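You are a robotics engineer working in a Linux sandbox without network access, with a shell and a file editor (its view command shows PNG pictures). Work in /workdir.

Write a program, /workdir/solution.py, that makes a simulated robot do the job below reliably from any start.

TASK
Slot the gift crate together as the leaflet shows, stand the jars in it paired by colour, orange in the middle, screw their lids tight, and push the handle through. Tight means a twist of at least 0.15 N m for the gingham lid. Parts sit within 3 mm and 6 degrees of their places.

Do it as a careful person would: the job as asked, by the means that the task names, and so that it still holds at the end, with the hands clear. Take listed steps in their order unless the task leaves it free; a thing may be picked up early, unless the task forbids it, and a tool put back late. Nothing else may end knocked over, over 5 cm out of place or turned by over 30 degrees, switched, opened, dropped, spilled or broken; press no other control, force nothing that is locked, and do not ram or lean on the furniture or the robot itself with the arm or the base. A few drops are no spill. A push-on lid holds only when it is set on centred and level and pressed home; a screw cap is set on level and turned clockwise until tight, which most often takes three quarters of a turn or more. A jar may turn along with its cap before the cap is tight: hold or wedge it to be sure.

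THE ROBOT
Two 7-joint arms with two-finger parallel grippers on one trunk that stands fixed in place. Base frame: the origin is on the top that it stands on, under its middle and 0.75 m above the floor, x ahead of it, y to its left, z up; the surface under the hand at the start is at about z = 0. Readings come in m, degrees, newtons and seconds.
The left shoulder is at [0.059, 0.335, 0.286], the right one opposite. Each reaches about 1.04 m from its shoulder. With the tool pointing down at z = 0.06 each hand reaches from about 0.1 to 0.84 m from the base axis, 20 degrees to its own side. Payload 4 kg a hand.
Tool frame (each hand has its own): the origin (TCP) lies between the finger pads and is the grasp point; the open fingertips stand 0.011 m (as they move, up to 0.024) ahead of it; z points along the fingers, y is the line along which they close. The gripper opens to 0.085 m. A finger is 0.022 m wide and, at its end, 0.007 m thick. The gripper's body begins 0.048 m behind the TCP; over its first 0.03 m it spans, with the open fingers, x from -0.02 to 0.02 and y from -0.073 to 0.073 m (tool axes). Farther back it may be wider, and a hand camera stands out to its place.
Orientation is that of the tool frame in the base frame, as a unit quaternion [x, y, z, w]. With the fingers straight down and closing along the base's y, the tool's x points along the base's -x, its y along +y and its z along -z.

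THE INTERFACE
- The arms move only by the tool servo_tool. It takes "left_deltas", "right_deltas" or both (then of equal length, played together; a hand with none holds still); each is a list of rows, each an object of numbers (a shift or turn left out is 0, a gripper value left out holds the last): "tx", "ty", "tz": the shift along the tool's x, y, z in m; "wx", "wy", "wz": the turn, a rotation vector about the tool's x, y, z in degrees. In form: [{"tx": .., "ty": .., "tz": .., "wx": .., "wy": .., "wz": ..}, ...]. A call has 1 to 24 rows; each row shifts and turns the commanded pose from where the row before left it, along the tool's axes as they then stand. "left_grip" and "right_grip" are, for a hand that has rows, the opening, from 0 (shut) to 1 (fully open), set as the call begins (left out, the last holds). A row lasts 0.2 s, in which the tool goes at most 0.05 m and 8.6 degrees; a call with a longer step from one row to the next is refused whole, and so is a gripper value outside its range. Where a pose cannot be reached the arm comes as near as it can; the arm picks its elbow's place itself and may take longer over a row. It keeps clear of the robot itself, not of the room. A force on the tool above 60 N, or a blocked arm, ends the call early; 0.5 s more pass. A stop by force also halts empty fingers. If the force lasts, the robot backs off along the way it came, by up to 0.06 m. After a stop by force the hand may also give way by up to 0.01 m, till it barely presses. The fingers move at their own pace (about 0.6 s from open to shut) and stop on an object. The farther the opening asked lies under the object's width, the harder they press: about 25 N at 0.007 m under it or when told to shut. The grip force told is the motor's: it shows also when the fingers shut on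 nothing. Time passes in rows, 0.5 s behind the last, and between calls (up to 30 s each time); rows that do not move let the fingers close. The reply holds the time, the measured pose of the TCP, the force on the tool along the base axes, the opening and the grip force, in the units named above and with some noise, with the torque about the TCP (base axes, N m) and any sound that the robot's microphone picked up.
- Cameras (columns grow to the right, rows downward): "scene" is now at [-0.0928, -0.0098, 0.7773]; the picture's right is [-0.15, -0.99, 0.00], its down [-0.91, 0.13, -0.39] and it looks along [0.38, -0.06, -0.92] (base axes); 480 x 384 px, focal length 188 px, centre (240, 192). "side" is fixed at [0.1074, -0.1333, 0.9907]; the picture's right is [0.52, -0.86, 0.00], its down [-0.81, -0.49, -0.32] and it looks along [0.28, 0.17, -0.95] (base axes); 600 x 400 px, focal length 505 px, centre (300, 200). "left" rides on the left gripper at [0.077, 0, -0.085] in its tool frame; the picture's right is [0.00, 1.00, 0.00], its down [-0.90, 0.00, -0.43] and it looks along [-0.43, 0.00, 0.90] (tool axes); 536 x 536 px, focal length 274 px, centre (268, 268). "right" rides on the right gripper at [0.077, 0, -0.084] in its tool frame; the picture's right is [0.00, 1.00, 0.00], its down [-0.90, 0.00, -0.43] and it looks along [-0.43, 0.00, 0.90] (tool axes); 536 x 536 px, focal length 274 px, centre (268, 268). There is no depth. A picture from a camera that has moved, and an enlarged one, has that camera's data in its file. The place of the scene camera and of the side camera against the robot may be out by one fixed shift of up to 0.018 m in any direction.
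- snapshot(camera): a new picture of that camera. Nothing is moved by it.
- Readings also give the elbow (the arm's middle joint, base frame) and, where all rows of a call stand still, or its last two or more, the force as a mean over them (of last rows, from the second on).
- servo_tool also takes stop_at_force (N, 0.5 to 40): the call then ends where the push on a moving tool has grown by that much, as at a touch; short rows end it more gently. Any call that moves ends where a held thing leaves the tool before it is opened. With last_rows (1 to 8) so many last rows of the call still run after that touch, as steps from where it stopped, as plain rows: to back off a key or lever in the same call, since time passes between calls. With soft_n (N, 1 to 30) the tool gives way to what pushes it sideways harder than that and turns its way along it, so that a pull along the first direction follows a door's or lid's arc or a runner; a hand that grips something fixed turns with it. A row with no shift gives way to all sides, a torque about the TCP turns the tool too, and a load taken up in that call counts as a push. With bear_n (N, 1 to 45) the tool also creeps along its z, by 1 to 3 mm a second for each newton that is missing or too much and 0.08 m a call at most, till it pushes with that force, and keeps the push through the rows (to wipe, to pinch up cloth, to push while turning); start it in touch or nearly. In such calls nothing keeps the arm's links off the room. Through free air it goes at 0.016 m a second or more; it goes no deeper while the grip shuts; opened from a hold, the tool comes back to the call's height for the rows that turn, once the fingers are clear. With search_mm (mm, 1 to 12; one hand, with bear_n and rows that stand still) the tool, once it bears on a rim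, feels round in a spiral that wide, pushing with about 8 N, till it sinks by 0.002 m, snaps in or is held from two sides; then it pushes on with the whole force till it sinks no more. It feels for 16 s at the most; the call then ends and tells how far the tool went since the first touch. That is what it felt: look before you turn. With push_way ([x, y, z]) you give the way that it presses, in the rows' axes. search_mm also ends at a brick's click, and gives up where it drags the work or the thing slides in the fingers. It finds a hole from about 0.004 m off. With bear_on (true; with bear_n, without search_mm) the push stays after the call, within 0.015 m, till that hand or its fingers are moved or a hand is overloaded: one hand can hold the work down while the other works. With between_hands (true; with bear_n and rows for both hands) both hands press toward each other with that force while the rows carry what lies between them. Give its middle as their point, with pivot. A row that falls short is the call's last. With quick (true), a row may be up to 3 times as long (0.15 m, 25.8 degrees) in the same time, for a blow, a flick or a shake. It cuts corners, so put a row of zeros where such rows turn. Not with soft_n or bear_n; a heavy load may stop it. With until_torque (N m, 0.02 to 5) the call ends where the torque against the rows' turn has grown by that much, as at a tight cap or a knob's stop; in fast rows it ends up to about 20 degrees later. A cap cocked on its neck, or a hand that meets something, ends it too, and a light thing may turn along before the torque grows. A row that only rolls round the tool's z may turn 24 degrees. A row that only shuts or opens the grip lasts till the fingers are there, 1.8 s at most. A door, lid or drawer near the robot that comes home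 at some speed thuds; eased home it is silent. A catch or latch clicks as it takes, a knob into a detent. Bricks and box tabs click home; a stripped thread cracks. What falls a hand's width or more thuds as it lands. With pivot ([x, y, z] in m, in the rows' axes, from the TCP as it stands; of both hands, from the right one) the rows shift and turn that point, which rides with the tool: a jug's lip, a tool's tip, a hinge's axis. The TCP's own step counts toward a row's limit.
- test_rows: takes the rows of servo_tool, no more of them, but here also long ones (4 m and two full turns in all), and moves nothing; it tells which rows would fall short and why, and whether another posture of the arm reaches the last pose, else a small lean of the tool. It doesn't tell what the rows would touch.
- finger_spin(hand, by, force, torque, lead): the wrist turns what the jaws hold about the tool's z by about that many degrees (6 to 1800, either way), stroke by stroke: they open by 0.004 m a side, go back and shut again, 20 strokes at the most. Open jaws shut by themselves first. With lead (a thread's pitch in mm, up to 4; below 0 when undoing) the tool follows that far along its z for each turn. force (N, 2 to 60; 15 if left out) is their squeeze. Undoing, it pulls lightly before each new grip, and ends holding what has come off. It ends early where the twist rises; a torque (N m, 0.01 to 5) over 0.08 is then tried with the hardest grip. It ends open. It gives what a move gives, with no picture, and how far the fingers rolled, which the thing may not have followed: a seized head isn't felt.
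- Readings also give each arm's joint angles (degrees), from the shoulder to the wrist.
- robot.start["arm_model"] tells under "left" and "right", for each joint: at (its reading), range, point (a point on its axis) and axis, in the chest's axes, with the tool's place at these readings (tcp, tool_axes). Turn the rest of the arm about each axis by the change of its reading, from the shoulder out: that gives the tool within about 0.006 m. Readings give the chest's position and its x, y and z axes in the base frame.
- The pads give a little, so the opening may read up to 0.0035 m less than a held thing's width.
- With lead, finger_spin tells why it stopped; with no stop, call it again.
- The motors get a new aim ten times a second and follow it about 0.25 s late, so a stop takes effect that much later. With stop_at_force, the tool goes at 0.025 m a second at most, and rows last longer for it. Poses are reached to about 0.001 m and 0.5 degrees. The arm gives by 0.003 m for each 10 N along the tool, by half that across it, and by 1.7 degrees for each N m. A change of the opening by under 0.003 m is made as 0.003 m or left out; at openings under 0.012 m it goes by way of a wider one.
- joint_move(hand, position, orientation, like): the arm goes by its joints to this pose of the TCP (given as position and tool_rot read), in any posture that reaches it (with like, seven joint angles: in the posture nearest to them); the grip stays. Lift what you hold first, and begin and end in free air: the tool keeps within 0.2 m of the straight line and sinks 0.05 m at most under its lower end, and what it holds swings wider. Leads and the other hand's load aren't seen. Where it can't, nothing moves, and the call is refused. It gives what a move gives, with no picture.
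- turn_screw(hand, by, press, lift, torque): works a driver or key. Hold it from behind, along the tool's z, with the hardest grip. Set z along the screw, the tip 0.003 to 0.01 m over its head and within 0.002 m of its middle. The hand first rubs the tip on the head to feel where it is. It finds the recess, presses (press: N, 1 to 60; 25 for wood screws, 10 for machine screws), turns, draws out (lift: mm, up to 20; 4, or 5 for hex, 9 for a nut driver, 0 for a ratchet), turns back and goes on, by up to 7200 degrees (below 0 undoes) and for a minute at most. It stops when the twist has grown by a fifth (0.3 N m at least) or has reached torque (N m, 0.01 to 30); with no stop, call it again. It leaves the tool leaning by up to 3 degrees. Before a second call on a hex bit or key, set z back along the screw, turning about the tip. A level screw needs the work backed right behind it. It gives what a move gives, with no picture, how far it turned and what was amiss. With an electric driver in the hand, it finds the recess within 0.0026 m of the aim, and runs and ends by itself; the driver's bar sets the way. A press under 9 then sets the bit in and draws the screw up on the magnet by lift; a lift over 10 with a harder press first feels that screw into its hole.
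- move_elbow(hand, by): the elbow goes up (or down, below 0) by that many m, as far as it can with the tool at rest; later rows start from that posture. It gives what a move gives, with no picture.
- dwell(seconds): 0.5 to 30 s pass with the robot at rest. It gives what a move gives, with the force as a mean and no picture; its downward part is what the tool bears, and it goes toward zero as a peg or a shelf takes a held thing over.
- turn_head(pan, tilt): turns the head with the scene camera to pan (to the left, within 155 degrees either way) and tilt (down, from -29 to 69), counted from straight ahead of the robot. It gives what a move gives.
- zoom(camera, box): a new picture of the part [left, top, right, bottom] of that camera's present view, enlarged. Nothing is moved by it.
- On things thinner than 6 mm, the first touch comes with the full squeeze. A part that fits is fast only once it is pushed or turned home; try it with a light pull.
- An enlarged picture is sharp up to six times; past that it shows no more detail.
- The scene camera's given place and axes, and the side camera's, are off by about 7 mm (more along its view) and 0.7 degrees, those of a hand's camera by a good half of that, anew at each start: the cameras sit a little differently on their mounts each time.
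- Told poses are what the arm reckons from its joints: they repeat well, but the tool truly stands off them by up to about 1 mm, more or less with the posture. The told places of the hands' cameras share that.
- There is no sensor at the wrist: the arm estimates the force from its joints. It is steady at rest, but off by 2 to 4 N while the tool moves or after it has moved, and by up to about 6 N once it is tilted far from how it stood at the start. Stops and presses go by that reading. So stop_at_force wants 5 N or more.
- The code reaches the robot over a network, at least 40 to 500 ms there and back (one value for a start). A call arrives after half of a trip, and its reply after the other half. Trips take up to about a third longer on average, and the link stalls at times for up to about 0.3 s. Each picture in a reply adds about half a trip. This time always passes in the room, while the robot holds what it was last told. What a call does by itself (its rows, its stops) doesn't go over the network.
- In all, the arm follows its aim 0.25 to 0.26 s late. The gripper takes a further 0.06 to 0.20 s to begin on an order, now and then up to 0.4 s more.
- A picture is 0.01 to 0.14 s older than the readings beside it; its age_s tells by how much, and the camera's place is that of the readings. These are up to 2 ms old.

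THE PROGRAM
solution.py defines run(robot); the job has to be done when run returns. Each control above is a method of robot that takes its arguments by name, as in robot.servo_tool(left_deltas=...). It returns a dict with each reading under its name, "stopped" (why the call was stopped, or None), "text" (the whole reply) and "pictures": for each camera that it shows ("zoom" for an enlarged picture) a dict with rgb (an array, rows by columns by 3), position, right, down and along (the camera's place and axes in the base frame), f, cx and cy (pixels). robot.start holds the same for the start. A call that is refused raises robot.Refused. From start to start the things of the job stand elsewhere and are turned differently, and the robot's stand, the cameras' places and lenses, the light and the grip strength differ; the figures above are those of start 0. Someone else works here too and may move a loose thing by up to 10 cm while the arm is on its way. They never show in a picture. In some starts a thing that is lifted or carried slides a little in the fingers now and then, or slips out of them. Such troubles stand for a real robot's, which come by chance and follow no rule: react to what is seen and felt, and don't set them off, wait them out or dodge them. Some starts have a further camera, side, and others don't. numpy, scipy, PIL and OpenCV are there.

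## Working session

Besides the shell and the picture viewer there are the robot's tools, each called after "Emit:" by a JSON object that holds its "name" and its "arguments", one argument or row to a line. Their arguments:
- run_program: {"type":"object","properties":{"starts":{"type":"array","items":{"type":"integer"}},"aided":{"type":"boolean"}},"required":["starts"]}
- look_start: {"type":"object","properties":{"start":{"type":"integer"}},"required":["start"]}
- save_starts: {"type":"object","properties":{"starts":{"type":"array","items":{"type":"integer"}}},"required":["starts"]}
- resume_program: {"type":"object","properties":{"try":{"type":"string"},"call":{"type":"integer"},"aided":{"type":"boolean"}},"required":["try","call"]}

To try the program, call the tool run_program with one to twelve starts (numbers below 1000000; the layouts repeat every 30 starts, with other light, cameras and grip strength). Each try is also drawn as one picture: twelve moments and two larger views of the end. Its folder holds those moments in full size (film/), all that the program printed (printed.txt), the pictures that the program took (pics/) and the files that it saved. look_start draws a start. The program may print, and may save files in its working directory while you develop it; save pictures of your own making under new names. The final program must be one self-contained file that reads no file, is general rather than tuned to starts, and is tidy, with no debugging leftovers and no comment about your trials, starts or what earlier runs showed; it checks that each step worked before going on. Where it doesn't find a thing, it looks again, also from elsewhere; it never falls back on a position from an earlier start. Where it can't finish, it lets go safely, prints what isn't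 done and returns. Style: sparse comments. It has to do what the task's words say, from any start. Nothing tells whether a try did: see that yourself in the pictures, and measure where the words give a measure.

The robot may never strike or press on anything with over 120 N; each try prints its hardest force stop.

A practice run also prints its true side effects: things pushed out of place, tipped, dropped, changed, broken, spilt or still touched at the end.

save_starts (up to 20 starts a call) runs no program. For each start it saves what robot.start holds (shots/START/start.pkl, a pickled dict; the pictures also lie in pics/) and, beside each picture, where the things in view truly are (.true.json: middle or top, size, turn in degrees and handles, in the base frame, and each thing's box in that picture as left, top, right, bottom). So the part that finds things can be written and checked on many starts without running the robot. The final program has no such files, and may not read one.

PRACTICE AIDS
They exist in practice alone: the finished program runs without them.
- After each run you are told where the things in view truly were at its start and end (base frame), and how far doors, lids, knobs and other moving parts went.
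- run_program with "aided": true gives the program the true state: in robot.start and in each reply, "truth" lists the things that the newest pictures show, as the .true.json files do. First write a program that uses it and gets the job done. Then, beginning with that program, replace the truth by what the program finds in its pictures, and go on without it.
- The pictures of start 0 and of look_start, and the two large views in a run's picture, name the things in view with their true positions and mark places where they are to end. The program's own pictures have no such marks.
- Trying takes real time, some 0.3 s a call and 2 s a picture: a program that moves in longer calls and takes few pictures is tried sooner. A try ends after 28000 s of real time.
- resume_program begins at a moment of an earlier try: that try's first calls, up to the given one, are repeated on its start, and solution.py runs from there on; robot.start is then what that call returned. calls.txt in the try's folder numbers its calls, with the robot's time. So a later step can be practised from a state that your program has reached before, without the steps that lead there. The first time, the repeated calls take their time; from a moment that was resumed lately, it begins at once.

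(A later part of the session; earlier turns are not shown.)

```bash
cd /workdir; echo ---0; grep -n "" runs/028_start0/log.txt | sed -n '/step 4/,$p' | cut -c1-330 | head -24; echo ---13; sed -n '/step 1 /,$p' runs/028_start13/log.txt | cut -c1-200 | head -60
```

```text
---0
80:146 246 === step 4 long divider real 239
81:146 246 plan long divider 41.98 (left [  0.2254   0.2729   0.0279 103.7653  19.4256   4.7589] 0.036)
82:150 254 seen long divider err [-0.2  0.6 -0.5] true [0.224 0.283 0.009] yaw -76.2/-76.0 tilt 94.2/99
83:150 254 plan long divider 20.07 (left [  0.2331   0.2385   0.034  104.6603  18.4682   0.3885] 0.042)
84:153 259 seen long divider err [-0.1  0.5 -0.2] true [0.224 0.283 0.009] yaw -76.2/-76.0 tilt 99.1/99
85:153 259 plan long divider 38.69 (right [  0.2322   0.2336   0.0341 -77.6472 -19.2089 -13.7848] 0.042)
86:155 263 test right right hand would fall short: row 7, 8, 9, 10 (row 7: the arm would meet the other arm; short by 0.107 m and 4.0 degrees; no clear posture reaches the last pose from here; it does with the tool turned by [8.0, 12.0, -2.0] degrees about the base axes)
87:155 263 plan long divider 58.69 (right [  0.2322   0.2336   0.0341 -77.6472 -19.2089 -13.7848] 0.042)
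88:156 263 test right right hand would fall short: row 7, 8, 9, 10 (row 7: the arm would meet the other arm; short by 0.107 m and 4.0 degrees; no clear posture reaches the last pose from here; it does with the tool turned by [8.0, 12.0, -2.0] degrees about the base axes)
89:156 263 plan long divider 78.69 (right [  0.2322   0.2336   0.0341 -77.6472 -19.2089 -13.7848] 0.042)
90:157 263 test right right hand would fall short: row 7, 8, 9, 10 (row 7: the arm would meet the other arm; short by 0.107 m and 4.0 degrees; no clear posture reaches the last pose from here; it does with the tool turned by [8.0, 12.0, -2.0] degrees about the base axes)
91:157 263 plan long divider 98.69 (right [  0.2322   0.2336   0.0341 -77.6472 -19.2089 -13.7848] 0.042)
92:158 263 test right right hand would fall short: row 7, 8, 9, 10 (row 7: the arm would meet the other arm; short by 0.107 m and 4.0 degrees; no clear posture reaches the last pose from here; it does with the tool turned by [8.0, 12.0, -2.0] degrees about the base axes)
93:158 263 plan long divider 118.7 (right [  0.2322   0.2336   0.0341 -77.6472 -19.2089 -13.7848] 0.042)
94:159 263 test right right hand would fall short: row 7, 8, 9, 10 (row 7: the arm would meet the other arm; short by 0.107 m and 4.0 degrees; no clear posture reaches the last pose from here; it does with the tool turned by [8.0, 12.0, -2.0] degrees about the base axes)
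95:159 263 plan long divider 138.7 (right [  0.2322   0.2336   0.0341 -77.6472 -19.2089 -13.7848] 0.042)
96:160 263 test right right hand would fall short: row 7, 8, 9, 10 (row 7: the arm would meet the other arm; short by 0.107 m and 4.0 degrees; no clear posture reaches the last pose from here; it does with the tool turned by [8.0, 12.0, -2.0] degrees about the base axes)
97:160 263 TROUBLE the long divider is out of reach
98:162 271 crate 0.9355 [339.7   0.3   0.1] y0.05
99:162 271 plan long divider 155.1 (right [  0.2322   0.2336   0.0341 -77.6472 -19.2089 -13.7848] 0.042)
100:164 276 test right right hand would fall short: row 7, 8, 9, 10 (row 7: the arm would meet the other arm; short by 0.107 m and 4.0 degrees; no clear posture reaches the last pose from here; it does with the tool turned by [8.0, 12.0, -2.0] degrees about the base axes)
101:164 276 plan long divider 175.1 (right [  0.2322   0.2336   0.0341 -77.6472 -19.2089 -13.7848] 0.042)
102:165 276 test right right hand would fall short: row 7, 8, 9, 10 (row 7: the arm would meet the other arm; short by 0.107 m and 4.0 degrees; no clear posture reaches the last pose from here; it does with the tool turned by [8.0, 12.0, -2.0] degrees about the base axes)
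103:165 276 plan long divider 195.1 (right [  0.2322   0.2336   0.0341 -77.6472 -19.2089 -13.7848] 0.042)
---13
75 152 === step 1 end real 179
75 152 plan end 0.3117 (left [ 0.3491  0.2199  0.1337 89.8811  0.      0.    ] 0.022)
79 160 seen end err [ 0.9 -0.5  0. ] true [0.348 0.22  0.072] yaw 89.9/-90.0 tilt 0.0/0
79 160 plan end 0.3117 (left [ 0.3489  0.2195  0.1337 89.887   0.      0.    ] 0.022)
82 164 seen end err [ 0.9 -0.5  0. ] true [0.348 0.22  0.072] yaw 89.9/-90.0 tilt 0.0/0
82 164 plan end 0.3117 (left [ 0.3489  0.2195  0.1337 89.8836  0.      0.    ] 0.022)
86 170 grip end 0.0079 0.008
90 175 held before end err [-0.5 -1.7 13.6] true [0.342 0.085 0.119] yaw -0.2/180.0 tilt 0.1/1
90 175 held 0.65 end err [-1.3 -1.2 13.5] true [0.342 0.085 0.119] yaw -0.4/180.0 tilt 1.0/1
90 175 crate 0.9338 [340.6  -0.8   0.8] y-0.19
92 176 held before end err [-0.4 -1.7 13.3] true [0.341 0.085 0.088] yaw -0.1/180.0 tilt 0.1/1
92 176 held 0.68 end err [-1.6 -1.2 12.9] true [0.341 0.085 0.088] yaw -0.3/180.0 tilt 0.4/1
92 176 crate 0.9152 [340.5  -0.7   0.6] y-0.20
94 179   .. stopped in row 3 (left hand): the force on the tool changed by as much as was asked; the commanded p  
94 179 lowered 0 0 0.02386
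94 179 lowered end err [-0.8 -1.7 13.4] true [0.341 0.085 0.084] yaw -0.1/180.0 tilt 0.1/2
97 181 held before end err [ 0.2 -1.5 13.4] true [0.341 0.085 0.118] yaw -0.1/180.0 tilt 0.1/2
97 181 held 0.66 end err [-0.7 -0.6 12.4] true [0.341 0.085 0.118] yaw -0.7/180.0 tilt 1.0/2
97 181 crate 0.9428 [340.7  -0.7   0.9] y-0.11
99 182 held before end err [-0.3 -2.2 14. ] true [0.341 0.086 0.088] yaw -0.1/180.0 tilt 0.1/2
99 182 held 0.43 end err [-1.5 -1.7 14.1] true [0.341 0.086 0.088] yaw -0.2/180.0 tilt 5.2/2
99 182 crate 0.9079 [340.8  -0.5   0.8] y-0.22
101 185   .. stopped in row 3 (left hand): the force on the tool changed by as much as was asked; the commanded p  
101 185 lowered 0 0 0.02368
101 185 lowered end err [-1.  -1.9 13.4] true [0.342 0.085 0.084] yaw -0.1/180.0 tilt 0.5/1
104 187 held before end err [ 0.3 -1.9 13.8] true [0.341 0.085 0.118] yaw -0.1/180.0 tilt 0.4/1
104 187 held 0.64 end err [-0.6 -1.  12.8] true [0.341 0.085 0.118] yaw -0.7/180.0 tilt 0.7/1
104 187 crate 0.9136 [340.8  -0.7   1. ] y-0.14
106 189 held before end err [-0.  -1.5 14. ] true [0.341 0.085 0.088] yaw -0.1/180.0 tilt 0.1/2
106 189 held 0.72 end err [ 2.5 -1.  13.2] true [0.341 0.085 0.088] yaw -0.9/180.0 tilt 1.3/2
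106 189 crate 0.9092 [340.5  -0.8   0.8] y-0.16
108 191   .. stopped in row 3 (left hand): the force on the tool changed by as much as was asked; the commanded p  
108 191 lowered 1.5 0 0.02409
108 191 lowered end err [-0.7 -1.8 13.8] true [0.343 0.086 0.084] yaw -0.1/180.0 tilt 0.2/2
111 193 held before end err [ 0.3 -1.4 13.6] true [0.341 0.085 0.118] yaw -0.1/180.0 tilt 0.1/2
111 193 held 0.66 end err [-0.4 -0.5 14.2] true [0.341 0.085 0.118] yaw -0.8/180.0 tilt 1.1/2
111 193 crate 0.9352 [340.8  -0.8   1. ] y-0.15
113 195 held before end err [-0.6 -1.4 13.9] true [0.341 0.085 0.088] yaw -0.1/180.0 tilt 0.1/2
113 195 held 0.62 end err [-1.9 -0.6 14. ] true [0.341 0.085 0.088] yaw -0.6/180.0 tilt 0.8/2
113 195 crate 0.9085 [340.6  -0.8   0.8] y-0.23
115 198   .. stopped in row 3 (left hand): the force on the tool changed by as much as was asked; the commanded p  
115 198 lowered -1.5 0 0.02376
115 198 lowered end err [-0.4 -1.8 13.4] true [0.34  0.086 0.084] yaw -0.1/180.0 tilt 0.1/2
118 200 held before end err [ 0.2 -1.7 13.4] true [0.341 0.085 0.118] yaw -0.1/180.0 tilt 0.1/2
118 200 held 0.68 end err [ 2.8 -1.3 12.2] true [0.341 0.085 0.118] yaw -0.7/180.0 tilt 1.3/2
118 200 crate 0.9331 [340.7  -0.8   0.9] y-0.13
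120 201 held before end err [ 0.  -1.7 12.8] true [0.34  0.085 0.089] yaw -0.1/180.0 tilt 0.1/2
120 201 held 0.63 end err [-0.9 -1.1 16.6] true [0.34  0.085 0.089] yaw -0.5/180.0 tilt 5.9/2
120 201 crate 0.9037 [340.4  -0.6   0.4] y-0.19
122 204   .. stopped in row 2 (left hand): the force on the tool changed by as much as was asked; the commanded p  
122 204 lowered 0 1.5 0.02966
122 204 lowered end err [ 0.3 -1.1 16.9] true [0.341 0.086 0.086] yaw -0.5/180.0 tilt 0.3/6
125 206 held before end err [ 0.3 -1.2 17.1] true [0.341 0.085 0.115] yaw -0.5/180.0 tilt 0.3/6
125 206 held 0.61 end err [ 0.3 -1.1 16.6] true [0.341 0.085 0.115] yaw -0.7/180.0 tilt 0.1/6
125 206 crate 0.9326 [340.6  -0.6   0.8] y-0.08
127 207 held before end err [ 0.2 -0.9 17.5] true [0.34  0.084 0.085] yaw -0.2/-180.0 tilt 0.3/6
127 207 held 0.61 end err [ 0.3 -0.8 17.6] true [0.34  0.084 0.085] yaw -0.3/-180.0 tilt 0.2/6
127 207 crate 0.9223 [340.7  -0.9   0.7] y-0.19
129 210   .. stopped in row 3 (left hand): the force on the tool changed by as much as was asked; the commanded p  
129 210 lowered 0 -1.5 0.02572
```

View /workdir/runs/028_start13/film.png

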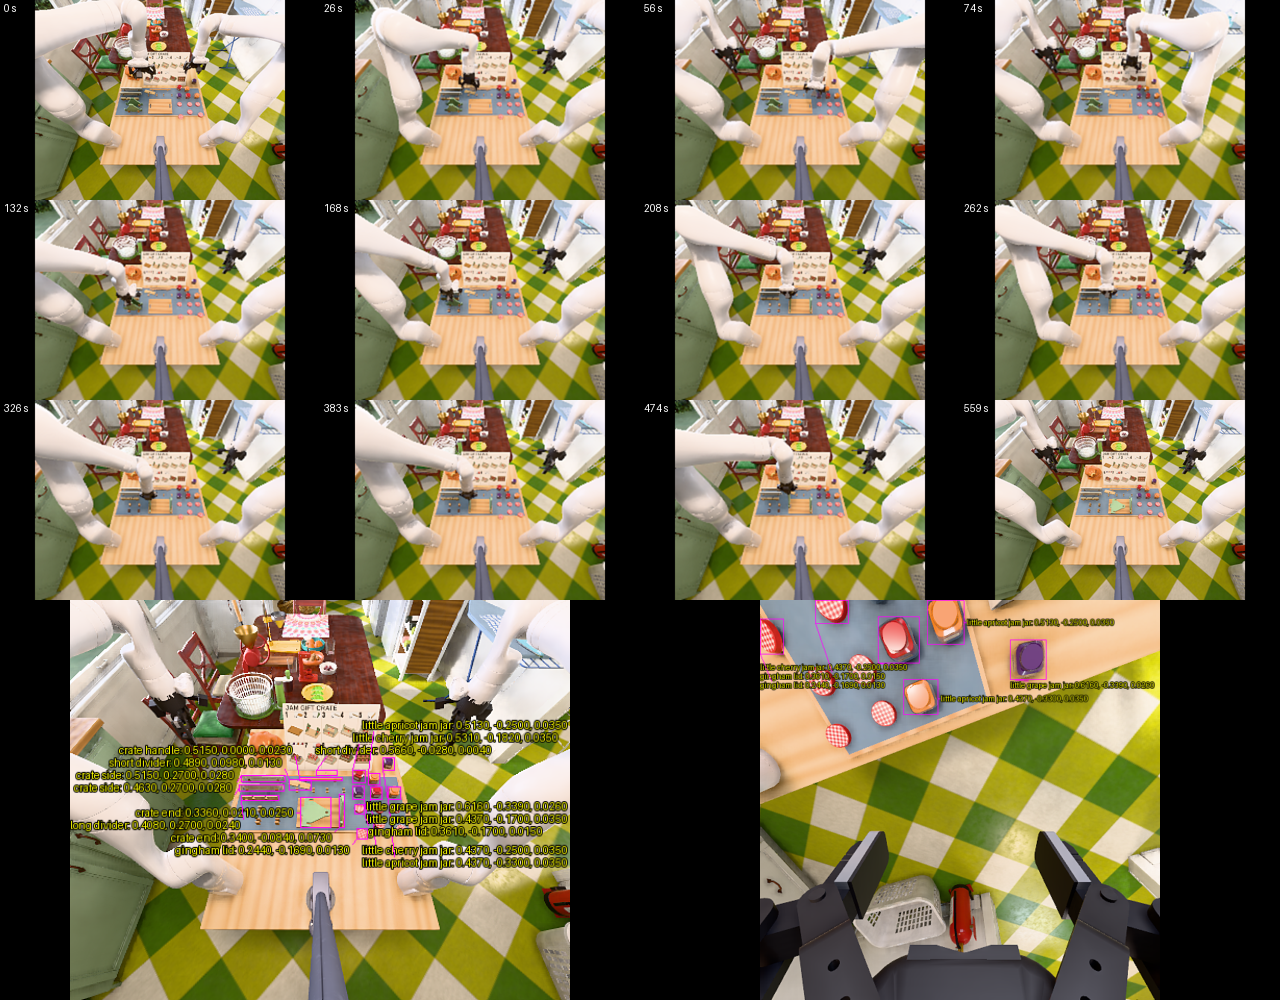

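```bash
cd /workdir; grep -c sighted runs/028_start*/log.txt; for s in 1 7; do echo ---$s; grep -B7 -A6 "left the tool" runs/028_start$s/log.txt | cut -c1-170 | head -48; done
```

```text
runs/028_start0/log.txt:0
runs/028_start1/log.txt:0
runs/028_start13/log.txt:0
runs/028_start14/log.txt:0
runs/028_start7/log.txt:0
---1
74 158 === step 1 end real 167
74 158 plan end 0.3117 (left [ 0.2918  0.2207  0.1337 89.8499  0.     -0.    ] 0.022)
78 168 seen end err [-0.1  0.6 -0. ] true [0.292 0.22  0.072] yaw 89.8/-90.0 tilt 0.0/0
78 168 plan end 0.3117 (left [ 0.2919  0.2206  0.1337 89.8426 -0.     -0.    ] 0.022)
81 171 seen end err [-0.1  0.7 -0. ] true [0.292 0.22  0.072] yaw 89.9/-90.0 tilt 0.0/0
81 171 plan end 0.3117 (left [ 0.2919  0.2207  0.1337 89.8666  0.     -0.    ] 0.022)
85 178 grip end 0.008 0.008
86 179   .. stopped in row 3 (left hand): the held thing left the tool; the commanded pose is now the measured o  
86 179 TROUBLE the left arm was stopped: stopped in row 3 (left hand): the held thing left the tool; the commanded pose is now the measured one
91 186 crate 0.9083 [340.3   0.1   0. ] y-0.02
97 198 stock ((side None [0.515 0.27  0.028] 0.9) (side None [0.464 0.27  0.028] 0.92) (handle None [0.516 0.001 0.024] 0.88) (long divider None [0.408 0.271 0.024] 0.87)
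97 198 plan end 0.3117 (left [ 0.2916  0.2212  0.1337 89.856  -0.      0.    ] 0.022)
101 212 seen end err [-0.1  0.1 -0. ] true [0.292 0.221 0.072] yaw 89.8/-90.0 tilt 0.0/0
101 212 plan end 0.3117 (left [ 0.2919  0.2211  0.1337 89.8271  0.     -0.    ] 0.022)
104 215 seen end err [-0.1  0.   0. ] true [0.292 0.221 0.072] yaw 89.8/-90.0 tilt 0.0/0
--
382 666 === step 13 cherry lid real 533
382 666 plan lid 6.361 (right [ 0.1839 -0.085   0.0285  1.288  -0.     -0.    ] 0.056)
385 672 seen lid err [ 1.   1.  -0.5] true [ 0.185 -0.085  0.006] yaw -28.7/-119.0 tilt 0.0/0
385 672 plan lid 6.361 (right [ 0.186  -0.084   0.0285  1.3385  0.      0.    ] 0.056)
388 678 seen lid err [ 0.7  1.  -0.5] true [ 0.185 -0.085  0.006] yaw -28.6/-119.0 tilt 0.0/0
388 678 plan lid 6.361 (right [ 0.1857 -0.084   0.0285  1.3945  0.     -0.    ] 0.056)
392 688 grip lid 0.0413 0.042
395 691   .. stopped in row 4 (right hand): the held thing left the tool; the commanded pose is now the measured   
395 691 TROUBLE the right arm was stopped: stopped in row 4 (right hand): the held thing left the tool; the commanded pose is now the measured one
400 698 crate 0.8865 [341.7   1.    1.3] y-0.08
400 698 plan lid 39.26 (right [   0.362    -0.3306    0.0375 -179.9734    0.        0.    ] 0.056)
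403 706 seen lid [ 362.3 -330.3   14.5] y-0.16 tilt 0.0
403 706 plan lid 5.923 (right [   0.3623   -0.3303    0.0375 -180.1636   -0.        0.    ] 0.056)
406 711 seen lid [ 362.2 -330.3   14.5] y-0.14 tilt 0.0
406 711 plan lid 5.923 (right [   0.3622   -0.3303    0.0375 -180.1379    0.        0.    ] 0.056)
--
638 1118 crate 0.6976 [342.4   2.1   1.8] y-0.38
638 1118 spans left ((-37 263))
638 1118 spans right ((-263 37))
640 1122 crate 0.5541 [341.8   2.1   1.3] y-0.21
640 1122 lid on 0.75 lid [369.    1.4  71.4] y55.87 tilt 0.6
640 1122 locate jar 0.8098
640 1122 jar skew -23.2 threaded 179.7 jar err [1.3 0.7 1.3] true [0.368 0.001 0.047] yaw -113.4/157.0 tilt 0.1/0
644 1133   .. stopped in row 4 (right hand): the held thing left the tool; the commanded pose is now the measured   
644 1133 TROUBLE the right arm was stopped: stopped in row 4 (right hand): the held thing left the tool; the commanded pose is now the measured one
649 1141 crate 0.717 [341.5   1.9   1.6] y-0.19
649 1141 spans left ((-37 263))
649 1141 spans right ((-263 37))
651 1147 crate 0.5733 [341.4   2.4   1.6] y-0.21
651 1147 lid on 0.74 lid [368.3   2.   71.4] y54.40 tilt 0.5
651 1147 locate jar 0.7872
651 1147 jar skew -24.7 threaded 179.8 jar err [1.6 1.3 1.6] true [0.367 0.001 0.047] yaw -114.9/156.0 tilt 0.1/0
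---7
321 506 === step 11 grape jar real 428
321 506 plan jar 2.751 (right [  0.4359  -0.1707   0.0748 -14.6597   0.      -0.    ] 0.05)
324 511 seen jar err [-0.8 -0.8 -0. ] true [ 0.437 -0.17   0.035] yaw 0.3/-90.0 tilt 0.0/0
324 511 plan jar 2.751 (right [  0.4362  -0.1708   0.0748 -14.7305  -0.       0.    ] 0.05)
327 515 seen jar err [-0.6 -1.2  0. ] true [ 0.437 -0.17   0.035] yaw 0.9/-90.0 tilt 0.0/0
327 515 plan jar 2.751 (right [  0.4364  -0.1712   0.0748 -14.0921  -0.       0.    ] 0.05)
331 521 grip jar 0.0355 0.036
332 522   .. stopped in row 3 (right hand): the held thing left the tool; the commanded pose is now the measured   
332 522 TROUBLE the right arm was stopped: stopped in row 3 (right hand): the held thing left the tool; the commanded pose is now the measured one
337 529 crate 0.8761 [339.5  -1.    0.9] y-0.20
337 529 plan jar 3.274 (right [   0.584    -0.3307    0.0662 -175.4193    1.0285   10.0829] 0.05)
340 534 seen jar err [-1.1 -0.8 -2.9] true [ 0.577 -0.329  0.03 ] yaw 14.8/-165.0 tilt 13.8/14
340 534 plan jar 3.728 (right [   0.5852   -0.3279    0.0657 -180.247    -2.8927   13.5377] 0.05)
343 538 seen jar err [-1.  -0.2 -0.2] true [ 0.577 -0.329  0.03 ] yaw 14.9/-165.0 tilt 13.2/14
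343 538 plan jar 3.635 (right [   0.585    -0.3283    0.0686 -180.3843   -1.2209   13.1109] 0.05)
```

```bash
cd /workdir; sed -n '/step 15 /,$p' runs/028_start1/log.txt | grep -v "crate 0\.\|stroke lid" | cut -c1-150 | head -90
```

```text
541 943 === step 15 apricot lid real 787
541 943 plan lid 43.42 (right [   0.2957   -0.2467    0.0374 -235.9291    7.4551    5.042 ] 0.056)
545 956 seen lid [ 299.5 -252.9   14.5] y79.16 tilt 0.0
545 956 plan lid 10.09 (right [   0.2953   -0.2469    0.0374 -235.8385    7.4471    5.0538] 0.056)
548 964 seen lid [ 298.8 -252.7   14.5] y79.04 tilt 0.0
548 964 plan lid 10.09 (right [   0.2947   -0.2467    0.0374 -235.9551    7.4574    5.0386] 0.056)
552 973 grip lid 0.0408 0.042
557 984 held before lid [366.8  -0.7 164.9] y-105.09 tilt 0.2
557 984 held 0.76 lid [366.7   0.2 165.8] y-105.37 tilt 0.2
559 988 held before lid [369.3   1.3 110. ] y-104.93 tilt 0.1
559 988 held 0.74 lid [369.1   1.5 110.2] y-104.88 tilt 0.1
559 988 locate jar 0.8108
559 988 jar jar err [1.  1.2 1.4] true [ 0.368 -0.001  0.047] yaw -93.8/177.0 tilt 0.0/0
561 993   .. stopped in row 10 (right hand): the force on the tool changed by as much as was asked; the commanded  
561 993 lowered 0 0 -0.0009349
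561 993 lowered lid [368.3   0.4  74. ] y-104.80 tilt 0.1
565 996 placed 0.79 lid [368.5   0.5  73.9] y-104.70 tilt 0.2
565 996 spans left ((-37 263))
565 996 spans right ((-263 37))
567 1001 lid on 0.76 lid [368.7   0.5  73.9] y-104.77 tilt 0.5
567 1001 locate jar 0.8273
567 1001 jar skew -3.4 threaded 0.3 jar err [1.8 0.7 1.5] true [0.367 0.    0.047] yaw -93.5/177.0 tilt 0.2/0
572 1010 stroke -62 -62.5 66.22 0.0413 twist -0.16
577 1020 stroke -62 -61 127.2 0.0413 twist -0.15
582 1029 stroke -62 -62.5 189.7 0.0416 twist -0.06
587 1037 stroke -9 -6 195.7 0.0413 twist -0.05
589 1038 stroke -9 -9 204.7 0.0413 twist -0.06
591 1040 stroke -9 -3 207.7 0.0416 twist 0.17
593 1042 stroke -9 0 207.7 0.0413 twist 0.14
595 1044 stroke -9 0 207.7 0.0416 twist 0.17
597 1046 stroke -9 -1.5 209.2 0.0413 twist 0.01
597 1046 TROUBLE the fingers slip before the lid is tight
602 1054 spans left ((-37 263))
602 1054 spans right ((-263 37))
604 1057 lid on 0.74 lid [368.2   1.4  72.2] y52.72 tilt 1.3
604 1057 locate jar 0.7508
604 1057 jar skew -27.0 threaded 178.9 jar err [1.7 1.4 2. ] true [0.367 0.    0.047] yaw -117.4/154.0 tilt 0.2/1
607 1066 off right (0.005174 0.4611)
609 1067 TROUBLE the lid is not between the fingers
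611 1071 off right (0.005232 0.5821)
614 1074 spans left ((-37 263))
614 1074 spans right ((-263 37))
616 1078 lid on 0.73 lid [369.1   1.5  71.6] y54.54 tilt 0.6
616 1078 locate jar 0.7492
616 1078 jar skew -25.4 threaded 178.8 jar err [1.4 0.9 2. ] true [0.368 0.001 0.047] yaw -115.7/156.0 tilt 0.1/0
621 1087 TROUBLE the lid is not between the fingers
626 1095 spans left ((-37 263))
626 1095 spans right ((-263 37))
628 1099 lid on 0.71 lid [369.1   1.6  71.4] y55.53 tilt 1.0
628 1099 locate jar 0.7742
628 1099 jar skew -24.8 threaded 178.4 jar err [1.3 1.  1.9] true [0.368 0.001 0.047] yaw -115.1/157.0 tilt 0.2/0
633 1109 TROUBLE the lid is not between the fingers
638 1118 spans left ((-37 263))
638 1118 spans right ((-263 37))
640 1122 lid on 0.75 lid [369.    1.4  71.4] y55.87 tilt 0.6
640 1122 locate jar 0.8098
640 1122 jar skew -23.2 threaded 179.7 jar err [1.3 0.7 1.3] true [0.368 0.001 0.047] yaw -113.4/157.0 tilt 0.1/0
644 1133   .. stopped in row 4 (right hand): the held thing left the tool; the commanded pose is now the measured   
644 1133 TROUBLE the right arm was stopped: stopped in row 4 (right hand): the held thing left the tool; the commanded pose is now the measured one
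649 1141 spans left ((-37 263))
649 1141 spans right ((-263 37))
651 1147 lid on 0.74 lid [368.3   2.   71.4] y54.40 tilt 0.5
651 1147 locate jar 0.7872
651 1147 jar skew -24.7 threaded 179.8 jar err [1.6 1.3 1.6] true [0.367 0.001 0.047] yaw -114.9/156.0 tilt 0.1/0
655 1156   .. stopped in row 3 (right hand): the held thing left the tool; the commanded pose is now the measured   
655 1156 TROUBLE the right arm was stopped: stopped in row 3 (right hand): the held thing left the tool; the commanded pose is now the measured one
660 1165 spans left ((-37 263))
660 1165 spans right ((-263 37))
662 1172 lid on 0.74 lid [368.3   2.   71.2] y54.82 tilt 0.8
662 1172 locate jar 0.7607
662 1172 jar skew -24.3 threaded 179.8 jar err [1.4 0.9 1.4] true [0.367 0.001 0.047] yaw -114.5/156.0 tilt 0.1/0
667 1182 stroke -9 -4.5 208.6 0.0416 twist 0.26
668 1184   .. stopped in row 4 (right hand): the held thing left the tool; the commanded pose is now the measured   
668 1184 TROUBLE the right arm was stopped: stopped in row 4 (right hand): the held thing left the tool; the commanded pose is now the measured one
672 1193 === end real 994
```

```bash
cd /workdir; grep -n "^58[2-9]\|^59[0-9]\|^60[0-9]\|^61[0-1]\|^64[0-5]\|^66[2-9]" runs/028_start1/drift.txt | cut -c1-170; sed -n '587,612p' runs/028_start1/calls.txt | cut -c1-260; cat tools/off.py
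```

```text
515:582 r - 0 0 ['look'] [-0.3  0.6 -0.4  0.2  0.  -0.2] [ 40.  35. -10. 102.   8.  43. -18.]
516:583 r - 2 0 ['right_grip'] [-0.1 -0.3 -1.3  0.2  0.1 -0.2] [ 40.  35. -10. 103.   8.  43. -18.]
517:584 r - 9 0 [] [-0.3 -0.3 -1.   0.   0.1 -0.1] [ 29.  38. -27. 102.  22.  46.  31.]
518:585 r - 2 0 ['right_grip'] [-0.1  0.  -0.6  0.   0.1 -0.1] [ 29.  37. -27. 102.  22.  46.  31.]
519:586 r - 4 0 [] [-0.2  0.1 -0.7  0.4 -0.  -0.2] [ 31.  37. -24. 102.  20.  45.  24.]
520:587 r - 0 0 ['look'] [-0.   0.3 -0.7  0.4  0.  -0.1] [ 31.  37. -24. 102.  20.  45.  24.]
521:588 r - 4 0 [] [-0.2  0.2 -0.7  0.4  0.1 -0.2] [ 32.  36. -22. 102.  18.  45.  17.]
522:589 r - 0 0 ['look'] [-0.1  0.2 -0.5  0.4  0.  -0.1] [ 32.  36. -22. 102.  18.  45.  17.]
523:590 r - 4 0 [] [-0.2  1.1 -0.3  0.7  0.3 -0.4] [ 34.  36. -19. 102.  16.  44.  10.]
524:591 r - 0 0 ['look'] [-0.1  1.6 -0.3  0.7  0.2 -0.4] [ 34.  36. -19. 102.  16.  44.  10.]
525:592 r - 4 0 [] [-0.7 -0.5 -0.5  0.7  0.3  0. ] [ 35.  36. -17. 102.  14.  44.   4.]
526:593 r - 0 0 ['look'] [-0.6  0.1 -0.7  0.7  0.1  0. ] [ 35.  36. -17. 102.  14.  44.   4.]
527:594 r - 4 0 [] [ 0.1  0.8 -0.2  0.7  0.3 -0.4] [ 37.  35. -14. 102.  12.  43.  -4.]
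528:595 r - 0 0 ['look'] [ 0.2  1.  -0.1  0.7  0.3 -0.3] [ 37.  35. -14. 102.  12.  43.  -4.]
529:596 r - 4 0 [] [-0.4  0.  -0.   0.4  0.2 -0.2] [ 39.  35. -12. 102.  10.  44. -11.]
530:597 r - 0 0 ['look'] [-0.4  0.6 -0.2  0.4  0.  -0.1] [ 39.  35. -12. 102.  10.  44. -11.]
531:598 r - 2 0 ['right_grip'] [-0.4  0.  -0.9 -0.2 -0.1 -0.1] [ 39.  35. -12. 102.  10.  43. -12.]
532:599 r - 4 50 [] [-0.4 -0.2 -1.2 -0.   0.1 -0.2] [ 38.  30. -13.  99.   8.  51. -10.]
533:600 r - 5 104 [] [-0.6 -0.9 -0.9 -0.2  0.1 -0.2] [ 37.  23. -14.  89.   6.  68.  -8.]
534:601 r - 10 64 [] [-0.8 -0.3 -1.4 -0.  -0.  -0.3] [ 35.  26. -30.  87.  14.  71.  43.]
535:602 r - 0 0 ['look'] [-0.   0.  -0.7 -0.1 -0.  -0.1] [ 35.  26. -30.  87.  14.  71.  43.]
536:603 r - 6 129 ['right_grip'] [-0.6 -0.3 -0.2  0.3  0.4  0.1] [ 30.  32. -24.  99.  16.  52.  37.]
537:604 r - 0 0 ['look'] [-0.4 -0.  -0.1  0.1  0.2  0. ] [ 30.  32. -24.  99.  16.  52.  37.]
538:605 r - 3 25 ['right_grip'] [-0.4  0.1 -0.1 -0.2 -0.1  0.2] [ 32.  35. -23. 100.  17.  49.  35.]
539:606 r - 5 20 ['stop_at_force'] [-0.5 -0.5 -0.3 -0.2 -0.1  0.1] [ 32.  37. -22. 102.  18.  46.  34.]
540:607 r - 2 0 ['right_grip'] [ 3.   1.2  4.  -0.2  0.1 -0.4] [ 32.  36. -22. 101.  19.  46.  34.]
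541:608 r - 4 0 [] [-0.9  0.  -0.3  0.3  0.2 -0.1] [ 34.  36. -20. 102.  17.  45.  27.]
542:609 r - 0 0 ['look'] [-0.9  0.2 -0.3  0.3  0.2 -0.1] [ 34.  36. -20. 102.  17.  45.  27.]
543:610 r - 2 0 ['right_grip'] [-1.1  0.   0.1  0.3  0.2 -0.1] [ 34.  36. -20. 102.  17.  45.  28.]
544:611 r - 4 50 [] [-3.4 -1.3 -3.8  0.3 -0.3  0.4] [ 32.  32. -22.  98.  14.  53.  29.]
573:640 r - 0 0 ['look'] [-0.1 -0.2 -0.2 -0.1  0.   0. ] [ 29.  33. -27.  99.  18.  52.  35.]
574:641 r - 3 25 ['right_grip'] [-0.1 -0.1  0.1  0.2  0.  -0. ] [ 30.  35. -26. 100.  20.  49.  34.]
575:642 r - 6 20 ['stop_at_force'] [-0.2 -0.1  0.3  0.2  0.  -0. ] [ 30.  37. -25. 102.  21.  46.  33.]
576:643 r - 2 0 ['right_grip'] [-0.4 -0.2  0.7  0.3 -0.   0.2] [ 30.  37. -25. 102.  21.  46.  33.]
577:645 r - 2 0 ['right_grip'] [0.1 0.  0.3 0.  0.  0. ] [ 32.  36. -23. 101.  18.  46.  26.]
593:662 r - 0 0 ['look'] [ 0.2  0.  -0.1  0.   0.  -0. ] [ 26.  34. -32.  99.  21.  53.  32.]
594:663 r - 3 26 ['right_grip'] [-0.9 -0.2 -0.2  0.1  0.  -0. ] [ 27.  36. -30. 100.  23.  49.  31.]
595:664 r - 6 20 ['stop_at_force'] [ 0.1 -0.4  0.3  0.1  0.1 -0.1] [ 28.  38. -29. 102.  24.  46.  30.]
596:665 r - 2 0 ['right_grip'] [-0.  -0.4  0.3  0.1  0.1 -0.1] [ 28.  38. -29. 102.  24.  46.  30.]
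597:666 r - 4 0 [] [-0.3 -0.2  0.6  0.6 -0.  -0.2] [ 30.  37. -27. 102.  22.  46.  23.]
598:667 r - 0 0 ['look'] [-0.4 -0.   0.5  0.6 -0.1 -0. ] [ 30.  37. -27. 102.  22.  46.  23.]
599:669 r - 2 0 ['right_grip'] [ 0.5  0.1  0.3  0.1 -0.1  0.1] [ 31.  36. -24. 101.  20.  46.  16.]
587 1036.8 s snapshot
588 1038.4 s servo_tool
589 1038.7 s snapshot
590 1040.3 s servo_tool
591 1040.5 s snapshot
592 1042.2 s servo_tool
593 1042.4 s snapshot
594 1044.1 s servo_tool
595 1044.3 s snapshot
596 1046.0 s servo_tool
597 1046.2 s snapshot
598 1047.7 s servo_tool
599 1049.2 s servo_tool
600 1051.0 s servo_tool
601 1053.7 s servo_tool
602 1053.9 s snapshot
603 1057.2 s servo_tool
604 1057.5 s snapshot
605 1061.7 s servo_tool
606 1063.6 s servo_tool
607 1065.5 s servo_tool
608 1067.0 s servo_tool
609 1067.2 s snapshot
610 1069.4 s servo_tool
611 1070.9 s servo_tool
612 1072.7 s servo_tool
import sys,time; sys.path.insert(0,'tools'); sys.path.insert(0,'.')
import solution as S, det, dev, pickle, numpy as np
from solution import *
from dev import draw, draw_solid, mont, load, truth
S.trace=lambda *a: print(*map(S.fmt,a))
for name in ('View','Mount'): setattr(dev,name,getattr(S,name))
for n in ('find_base','calibrate','Room'): setattr(det,n,getattr(S,n))
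class Rb: pass
def survey_job(s):
    views,room=det.setup(f'runs/012_start{s}')
    rb=Rb(); rb.start=pickle.load(open(f'shots/{s%30}/start.pkl','rb'))
    job=Job(rb); job.room=room
    for a in job.arms: a.stance=a.park; a.tool=frame_of(a.park)
    return job,views
def replay(run):
    d=pickle.load(open(run+'/looks.pkl','rb')); mounts={}
    for n,(e,g) in d['mounts'].items(): mounts[n]=S.Mount(); mounts[n].error,mounts[n].gain=e,g
    import glob; out=[]
    files={n:sorted(f for f in glob.glob(f'{run}/pics/*_{n}.png') if not f.endswith(f'/000_{n}.png')) for n in mounts}
    for n in files: files[n].sort(key=lambda f:int(f.split('/')[-1].split('_')[0]))
    for n in files:
        k=sum(l['arm']==n for l in d['looks']); files[n]=files[n][len(files[n])-k:] if 'end real' in open(run+'/log.txt').read() else files[n]
    for l in d['looks']:
        f=files[l['arm']].pop(0)
        v=S.View(load(f),mounts[l['arm']],l['tool'],l['opening'],[(hand(l['other'][0]),l['other'][1])]); v.info=l; v.file=f; v.call=l['call']; out.append(v)
    return out
class R(Room):
    def __init__(s,d,state=None):
        s.frame=d['frame']; s.things=[]
        if state:
            st=pickle.load(open(state,'rb')); s.__dict__.update(st['rest'])
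            s.fixtures=[Thing(Solid(p),T) for p,T in st['fixtures']]; s.leaflet=s.fixtures[2] if len(s.fixtures)>2 else None
        for name,T,score,jam,seat in d['things']:
            t=Thing(S.MODELS[name],T,score); t.jam,t.seat=jam,seat; s.things.append(t)
from PIL import Image
def crop(v,centre,half=45,k=5,marks=()):
    c=np.round(v.project(np.asarray(centre))).astype(int); im=cv2.copyMakeBorder(v.rgb.astype(np.uint8),300,300,300,300,0)
    im=cv2.resize(im[300+c[1]-half:300+c[1]+half,300+c[0]-half:300+c[0]+half],None,fx=k,fy=k,interpolation=cv2.INTER_CUBIC)
    for pts,col in marks:
        for p in (v.project(pts)-c+half+0.5)*k-0.5: cv2.circle(im,(int(round(p[0])),int(round(p[1]))),1,col,-1)
    return im
def sheet(ims,n=4,path='v/m.png'):
    ims=list(ims); ims+=[ims[0]*0]*(-len(ims)%n)
    Image.fromarray(np.vstack([np.hstack(ims[i:i+n]) for i in range(0,len(ims),n)])).save(path)
```

```bash
cd /workdir; for s in 1 7 14; do echo $s; grep "stroke -\?[0-9]\|=== step 1[3-9]\|TROUBLE" runs/028_start$s/log.txt | awk '/===/{printf "\n%s: ", $5} /stroke/{ if ($4<0 && $6>185) printf "(%s %s %s|%s) ", $4,$5,$7,$9} /TROUBLE/{printf "T "}'; echo; done
```

```text
1
T 
13: T (-32 -32.5 0.0413|0.06) (-9 -9 0.0413|0.21) (-9 -7.5 0.0413|0.14) (-9 -3 0.0416|0.25) (-9 -1.5 0.0416|0.24) (-9 0 0.0413|0.45) 
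14: (-13.82 -12.91 0.0416|0.23) (-9 -9 0.0416|0.3) (-9 -1.5 0.0413|0.36) 
15: (-62 -62.5 0.0416|-0.06) (-9 -6 0.0413|-0.05) (-9 -9 0.0413|-0.06) (-9 -3 0.0416|0.17) (-9 0 0.0413|0.14) (-9 0 0.0416|0.17) (-9 -1.5 0.0413|0.01) T T T T T T (-9 -4.5 0.0416|0.26) T 
7
T 
13: T (-18.09 -18.05 0.0411|0.11) (-9 -9 0.0411|0.28) (-9 -6 0.0411|0.27) (-9 -3 0.0411|0.44) 
14: (-31.98 -30.99 0.0411|0.17) (-9 -9 0.0411|0.23) (-9 -6 0.0417|0.38) (-9 -3 0.0411|0.46) 
15: (-11.72 -11.86 0.0417|0.34) (-9 -7.5 0.0417|0.51) (-9 -1.5 0.0423|0.54) 
16: (-62 -62.5 0.0417|0.3) (-9 -7.5 0.0417|0.31) (-9 -9 0.0417|0.21) (-9 -4.5 0.0417|0.65) (-9 0 0.0411|0.61) 
17: (-21.67 -19.84 0.0411|0.33) (-9 -9 0.0411|0.41) (-9 -7.5 0.0417|0.7) (-9 0 0.0417|0.5) 
18: (-38 -37 0.0417|0.23) (-9 -7.5 0.0417|0.17) (-9 -9 0.0417|0.3) (-9 -4.5 0.0411|0.48) (-9 -1.5 0.0411|0.66) 
19: 
14

13: (-31.67 -27.83 0.0413|0.07) (-9 -9 0.0408|0.19) (-9 0 0.0413|0.09) (-9 -6 0.0415|0.36) 
14: (-19.66 -17.33 0.0415|0.05) (-9 -7.5 0.0415|0.09) (-9 -6 0.0415|0.25) (-9 -1.5 0.0413|0.39) 
15: (-62 -62.5 0.0415|0.18) (-9.874 -9.437 0.0413|0.12) (-9 -9 0.0413|0.17) (-9 -1.5 0.0415|0.38) 
16: (-12.06 -9.029 0.0415|-0.09) (-9 -9 0.0413|0.32) (-9 -3 0.042|0.11) 
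17: T (-33.99 -33.5 0.0415|0.23) (-9 -7.5 0.0415|0.23) (-9 -4.5 0.0415|0.22) (-9 -3 0.0413|0.42) 
18: (-22.03 -21.51 0.0413|0.23) (-9 -7.5 0.0413|0.15) (-9 -4.5 0.0413|0.27) (-9 -3 0.0415|0.38) 
19: 
```

```bash
cd /workdir; grep -l "finger_spin" runs/*/calls.txt; grep -rh "gripper_force\|grip force" runs/00*/printed.txt runs/01*/printed.txt 2>/dev/null | sort | uniq -c | sort -rn | head; ls runs | tr '\n' ' '; grep -rl "until_torque" src runs/*/*.py 2>/dev/null | head; ls runs/028_start1 | tr '\n' ' '
```

```text
runs/008_start4/calls.txt
     10 right_gripper_force: 0.1
      5 left_gripper_force: 0.1
      5 left_gripper_force: 0.0
      4 right_gripper_force: 0.0
      3 left_gripper_force: 24.8
      1 left_gripper_force: 24.7
      1 dict_keys(['stopped', 'text', 'time_s', 'left_position', 'left_tool_rot', 'left_force', 'left_torque', 'left_opening', 'left_gripper_force', 'left_joint angles', 'left_elbow', 'right_position', 'right_tool_rot', 'right_force', 'right_torque', 'right_opening', 'right_gripper_force', 'right_joint angles', 'right_elbow', "right joints allow a turn about the tool's z of", 'chest position', 'chest axes', 'head pan, tilt', 'truth', 'pictures']) dict_keys([])
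003_start4 004_start4 005_start4 006_start0 006_start13 006_start14 006_start19 007_start4 008_start4 009_start4 010_start4 011_start4 012_start30 012_start31 012_start37 012_start42 012_start43 012_start44 012_start45 012_start49 012_start53 012_start57 013_start4 014_start4 015_start4 016_start4 017_start4 018_start4 019_start4 020_start4 021_start4 022_start4 023_start4 024_start4 025_start4 026_start4 027_start0 027_start1 027_start13 027_start14 027_start7 028_start0 028_start1 028_start13 028_start14 028_start7 runs/008_start4/solution.py
runs/009_start4/solution.py
runs/010_start4/solution.py
calls.txt drift.txt film film.png log.txt looks.pkl pics printed.txt solution.py state0.pkl state1.pkl state10.pkl state11.pkl state12.pkl state13.pkl state14.pkl state15.pkl state2.pkl state3.pkl state4.pkl state5.pkl state6.pkl state7.pkl state8.pkl state9.pkl 
```

```bash
cd /workdir; for r in 008 009 010; do echo "== $r"; grep -n -i "spin\|until_torque" runs/${r}_start4/solution.py | cut -c1-220; ls runs/${r}_start4; grep -i "stop\|twist\|rolled" runs/${r}_start4/printed.txt runs/${r}_start4/log.txt 2>/dev/null | cut -c1-330 | head -14; done
```

```text
== 008
101:            ok = R.go(a=R.a[0] - 12, turn=4, rest=2, until_torque=0.25, bear_n=4); R.say('turn %d %.0f' % (k, R.a[0]))
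111:    rep = robot.finger_spin(hand='right', by=500, force=25, torque=0.2, lead=3)
calls.txt
film
film.png
log.txt
pics
printed.txt
solution.py
runs/008_start4/log.txt:STOP stopped in row 3 (right hand): the held thing left the tool; the commanded pose is now the measured one [ 0.36   -0.1556  0.1024] [-0.3 -0.2  0.5]
runs/008_start4/log.txt:STOP stopped in row 10 (right hand): the force on the tool changed by as much as was asked; the commanded pose now lies on the row's line, as far along as the tool got [ 0.3672 -0.0007  0.0975] [ 0.7 -1.2 -0.1]
runs/008_start4/log.txt:STOP stopped in row 4 (right hand): the held thing left the tool; the commanded pose is now the measured one [ 3.676e-01 -3.000e-04  9.740e-02] [-0.3  0.1  0.9]
runs/008_start4/log.txt:['left_joint angles: [-44.7, 11.3, -36.8, 92.3, 6.7, 78.6, 126.9]', 'left_elbow: [0.1113, 0.3901, 0.6989]'] stopped in row 4 (right hand): the held thing left the tool; the commanded pose is now the measured one
runs/008_start4/log.txt:stopped in row 4 (right hand): the held thing left the tool; the commanded pose is now the measured one
runs/008_start4/log.txt:STOP stopped in row 9 (right hand): the force on the tool changed by as much as was asked; the commanded pose now lies on the row's line, as far along as the tool got [ 0.3114 -0.0004  0.099 ] [0.5 0.3 1.3]
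runs/008_start4/log.txt:fingers rolled: 280.0
runs/008_start4/log.txt:stopped: the grip shut on nothing
== 009
100:            ok = R.go(a=R.a[0] - 12, turn=4, rest=2, until_torque=0.25, bear_n=4); R.say('turn %d %.0f' % (k, R.a[0]))
calls.txt
film
film.png
log.txt
pics
printed.txt
solution.py
runs/009_start4/log.txt:STOP stopped in row 10 (right hand): the force on the tool changed by as much as was asked; the commanded pose now lies on the row's line, as far along as the tool got [ 0.3682 -0.0005  0.0947] [2.3 0.8 0.3]
runs/009_start4/log.txt:STOP stopped in row 3 (right hand): the torque grew by the amount asked; the commanded pose is now the measured one [ 0.3678 -0.0005  0.0895] [ 0.2  1.5 -0.3]
runs/009_start4/log.txt:stopped in row 3 (right hand): the torque grew by the amount asked; the commanded pose is now the measured one
== 010
106:            ok = R.go(a=R.a[0] + (-30 if k % 2 else 30), turn=3, until_torque=thr)
112:        ok = R.go(a=-120, turn=3, until_torque=0.2, bear_n=5); R.say('turn %d %.0f' % (k, R.a[0]))
calls.txt
film
film.png
log.txt
pics
printed.txt
solution.py
runs/010_start4/log.txt:STOP stopped in row 5 (right hand): the torque grew by the amount asked; the commanded pose is now the measured one [ 0.3605 -0.1996  0.2197] [1.8 0.  0.3]
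runs/010_start4/log.txt:STOP stopped in row 2 (right hand): the torque grew by the amount asked; the commanded pose is now the measured one [ 0.3606 -0.1996  0.2196] [1.9 0.5 0. ]
runs/010_start4/log.txt:STOP stopped in row 8 (right hand): the torque grew by the amount asked; the commanded pose is now the measured one [ 0.3606 -0.1996  0.2196] [-0.4 -1.1 -0.3]
runs/010_start4/log.txt:STOP stopped in row 3 (right hand): the torque grew by the amount asked; the commanded pose is now the measured one [ 0.3604 -0.1999  0.2198] [ 0.  -0.2 -0.9]
runs/010_start4/log.txt:STOP stopped in row 2 (right hand): the torque grew by the amount asked; the commanded pose is now the measured one [ 0.3603 -0.1998  0.2196] [-0.6  0.2  0.4]
runs/010_start4/log.txt:STOP stopped in row 4 (right hand): the torque grew by the amount asked; the commanded pose is now the measured one [ 0.3607 -0.1992  0.2196] [-0.2 -0.3  0. ]
runs/010_start4/log.txt:STOP stopped in row 2 (right hand): the torque grew by the amount asked; the commanded pose is now the measured one [ 0.3606 -0.1991  0.2194] [ 0.7 -0.7  1.2]
runs/010_start4/log.txt:STOP stopped in row 7 (right hand): the torque grew by the amount asked; the commanded pose is now the measured one [ 0.3607 -0.1987  0.2189] [ 0.9  0.8 -1.2]
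runs/010_start4/log.txt:STOP stopped in row 5 (right hand): the torque grew by the amount asked; the commanded pose is now the measured one [ 0.3605 -0.1982  0.2188] [ 0.8 -0.8 -1.6]
runs/010_start4/log.txt:STOP stopped in row 6 (right hand): the torque grew by the amount asked; the commanded pose is now the measured one [ 0.3604 -0.1984  0.2188] [0.2 0.6 0.9]
runs/010_start4/log.txt:STOP stopped in row 4 (right hand): the torque grew by the amount asked; the commanded pose is now the measured one [ 0.3604 -0.198   0.2186] [ 0.1  0.3 -0.5]
runs/010_start4/log.txt:STOP stopped in row 10 (right hand): the torque grew by the amount asked; the commanded pose is now the measured one [ 0.3607 -0.1981  0.2182] [0.4 0.2 1.4]
runs/010_start4/log.txt:STOP stopped in row 10 (right hand): the torque grew by the amount asked; the commanded pose is now the measured one [ 0.3604 -0.1981  0.218 ] [0.9 0.3 0.1]
runs/010_start4/log.txt:STOP stopped in row 8 (right hand): the torque grew by the amount asked; the commanded pose is now the measured one [ 0.3604 -0.1979  0.2178] [ 0.6 -0.4 -0.1]
```

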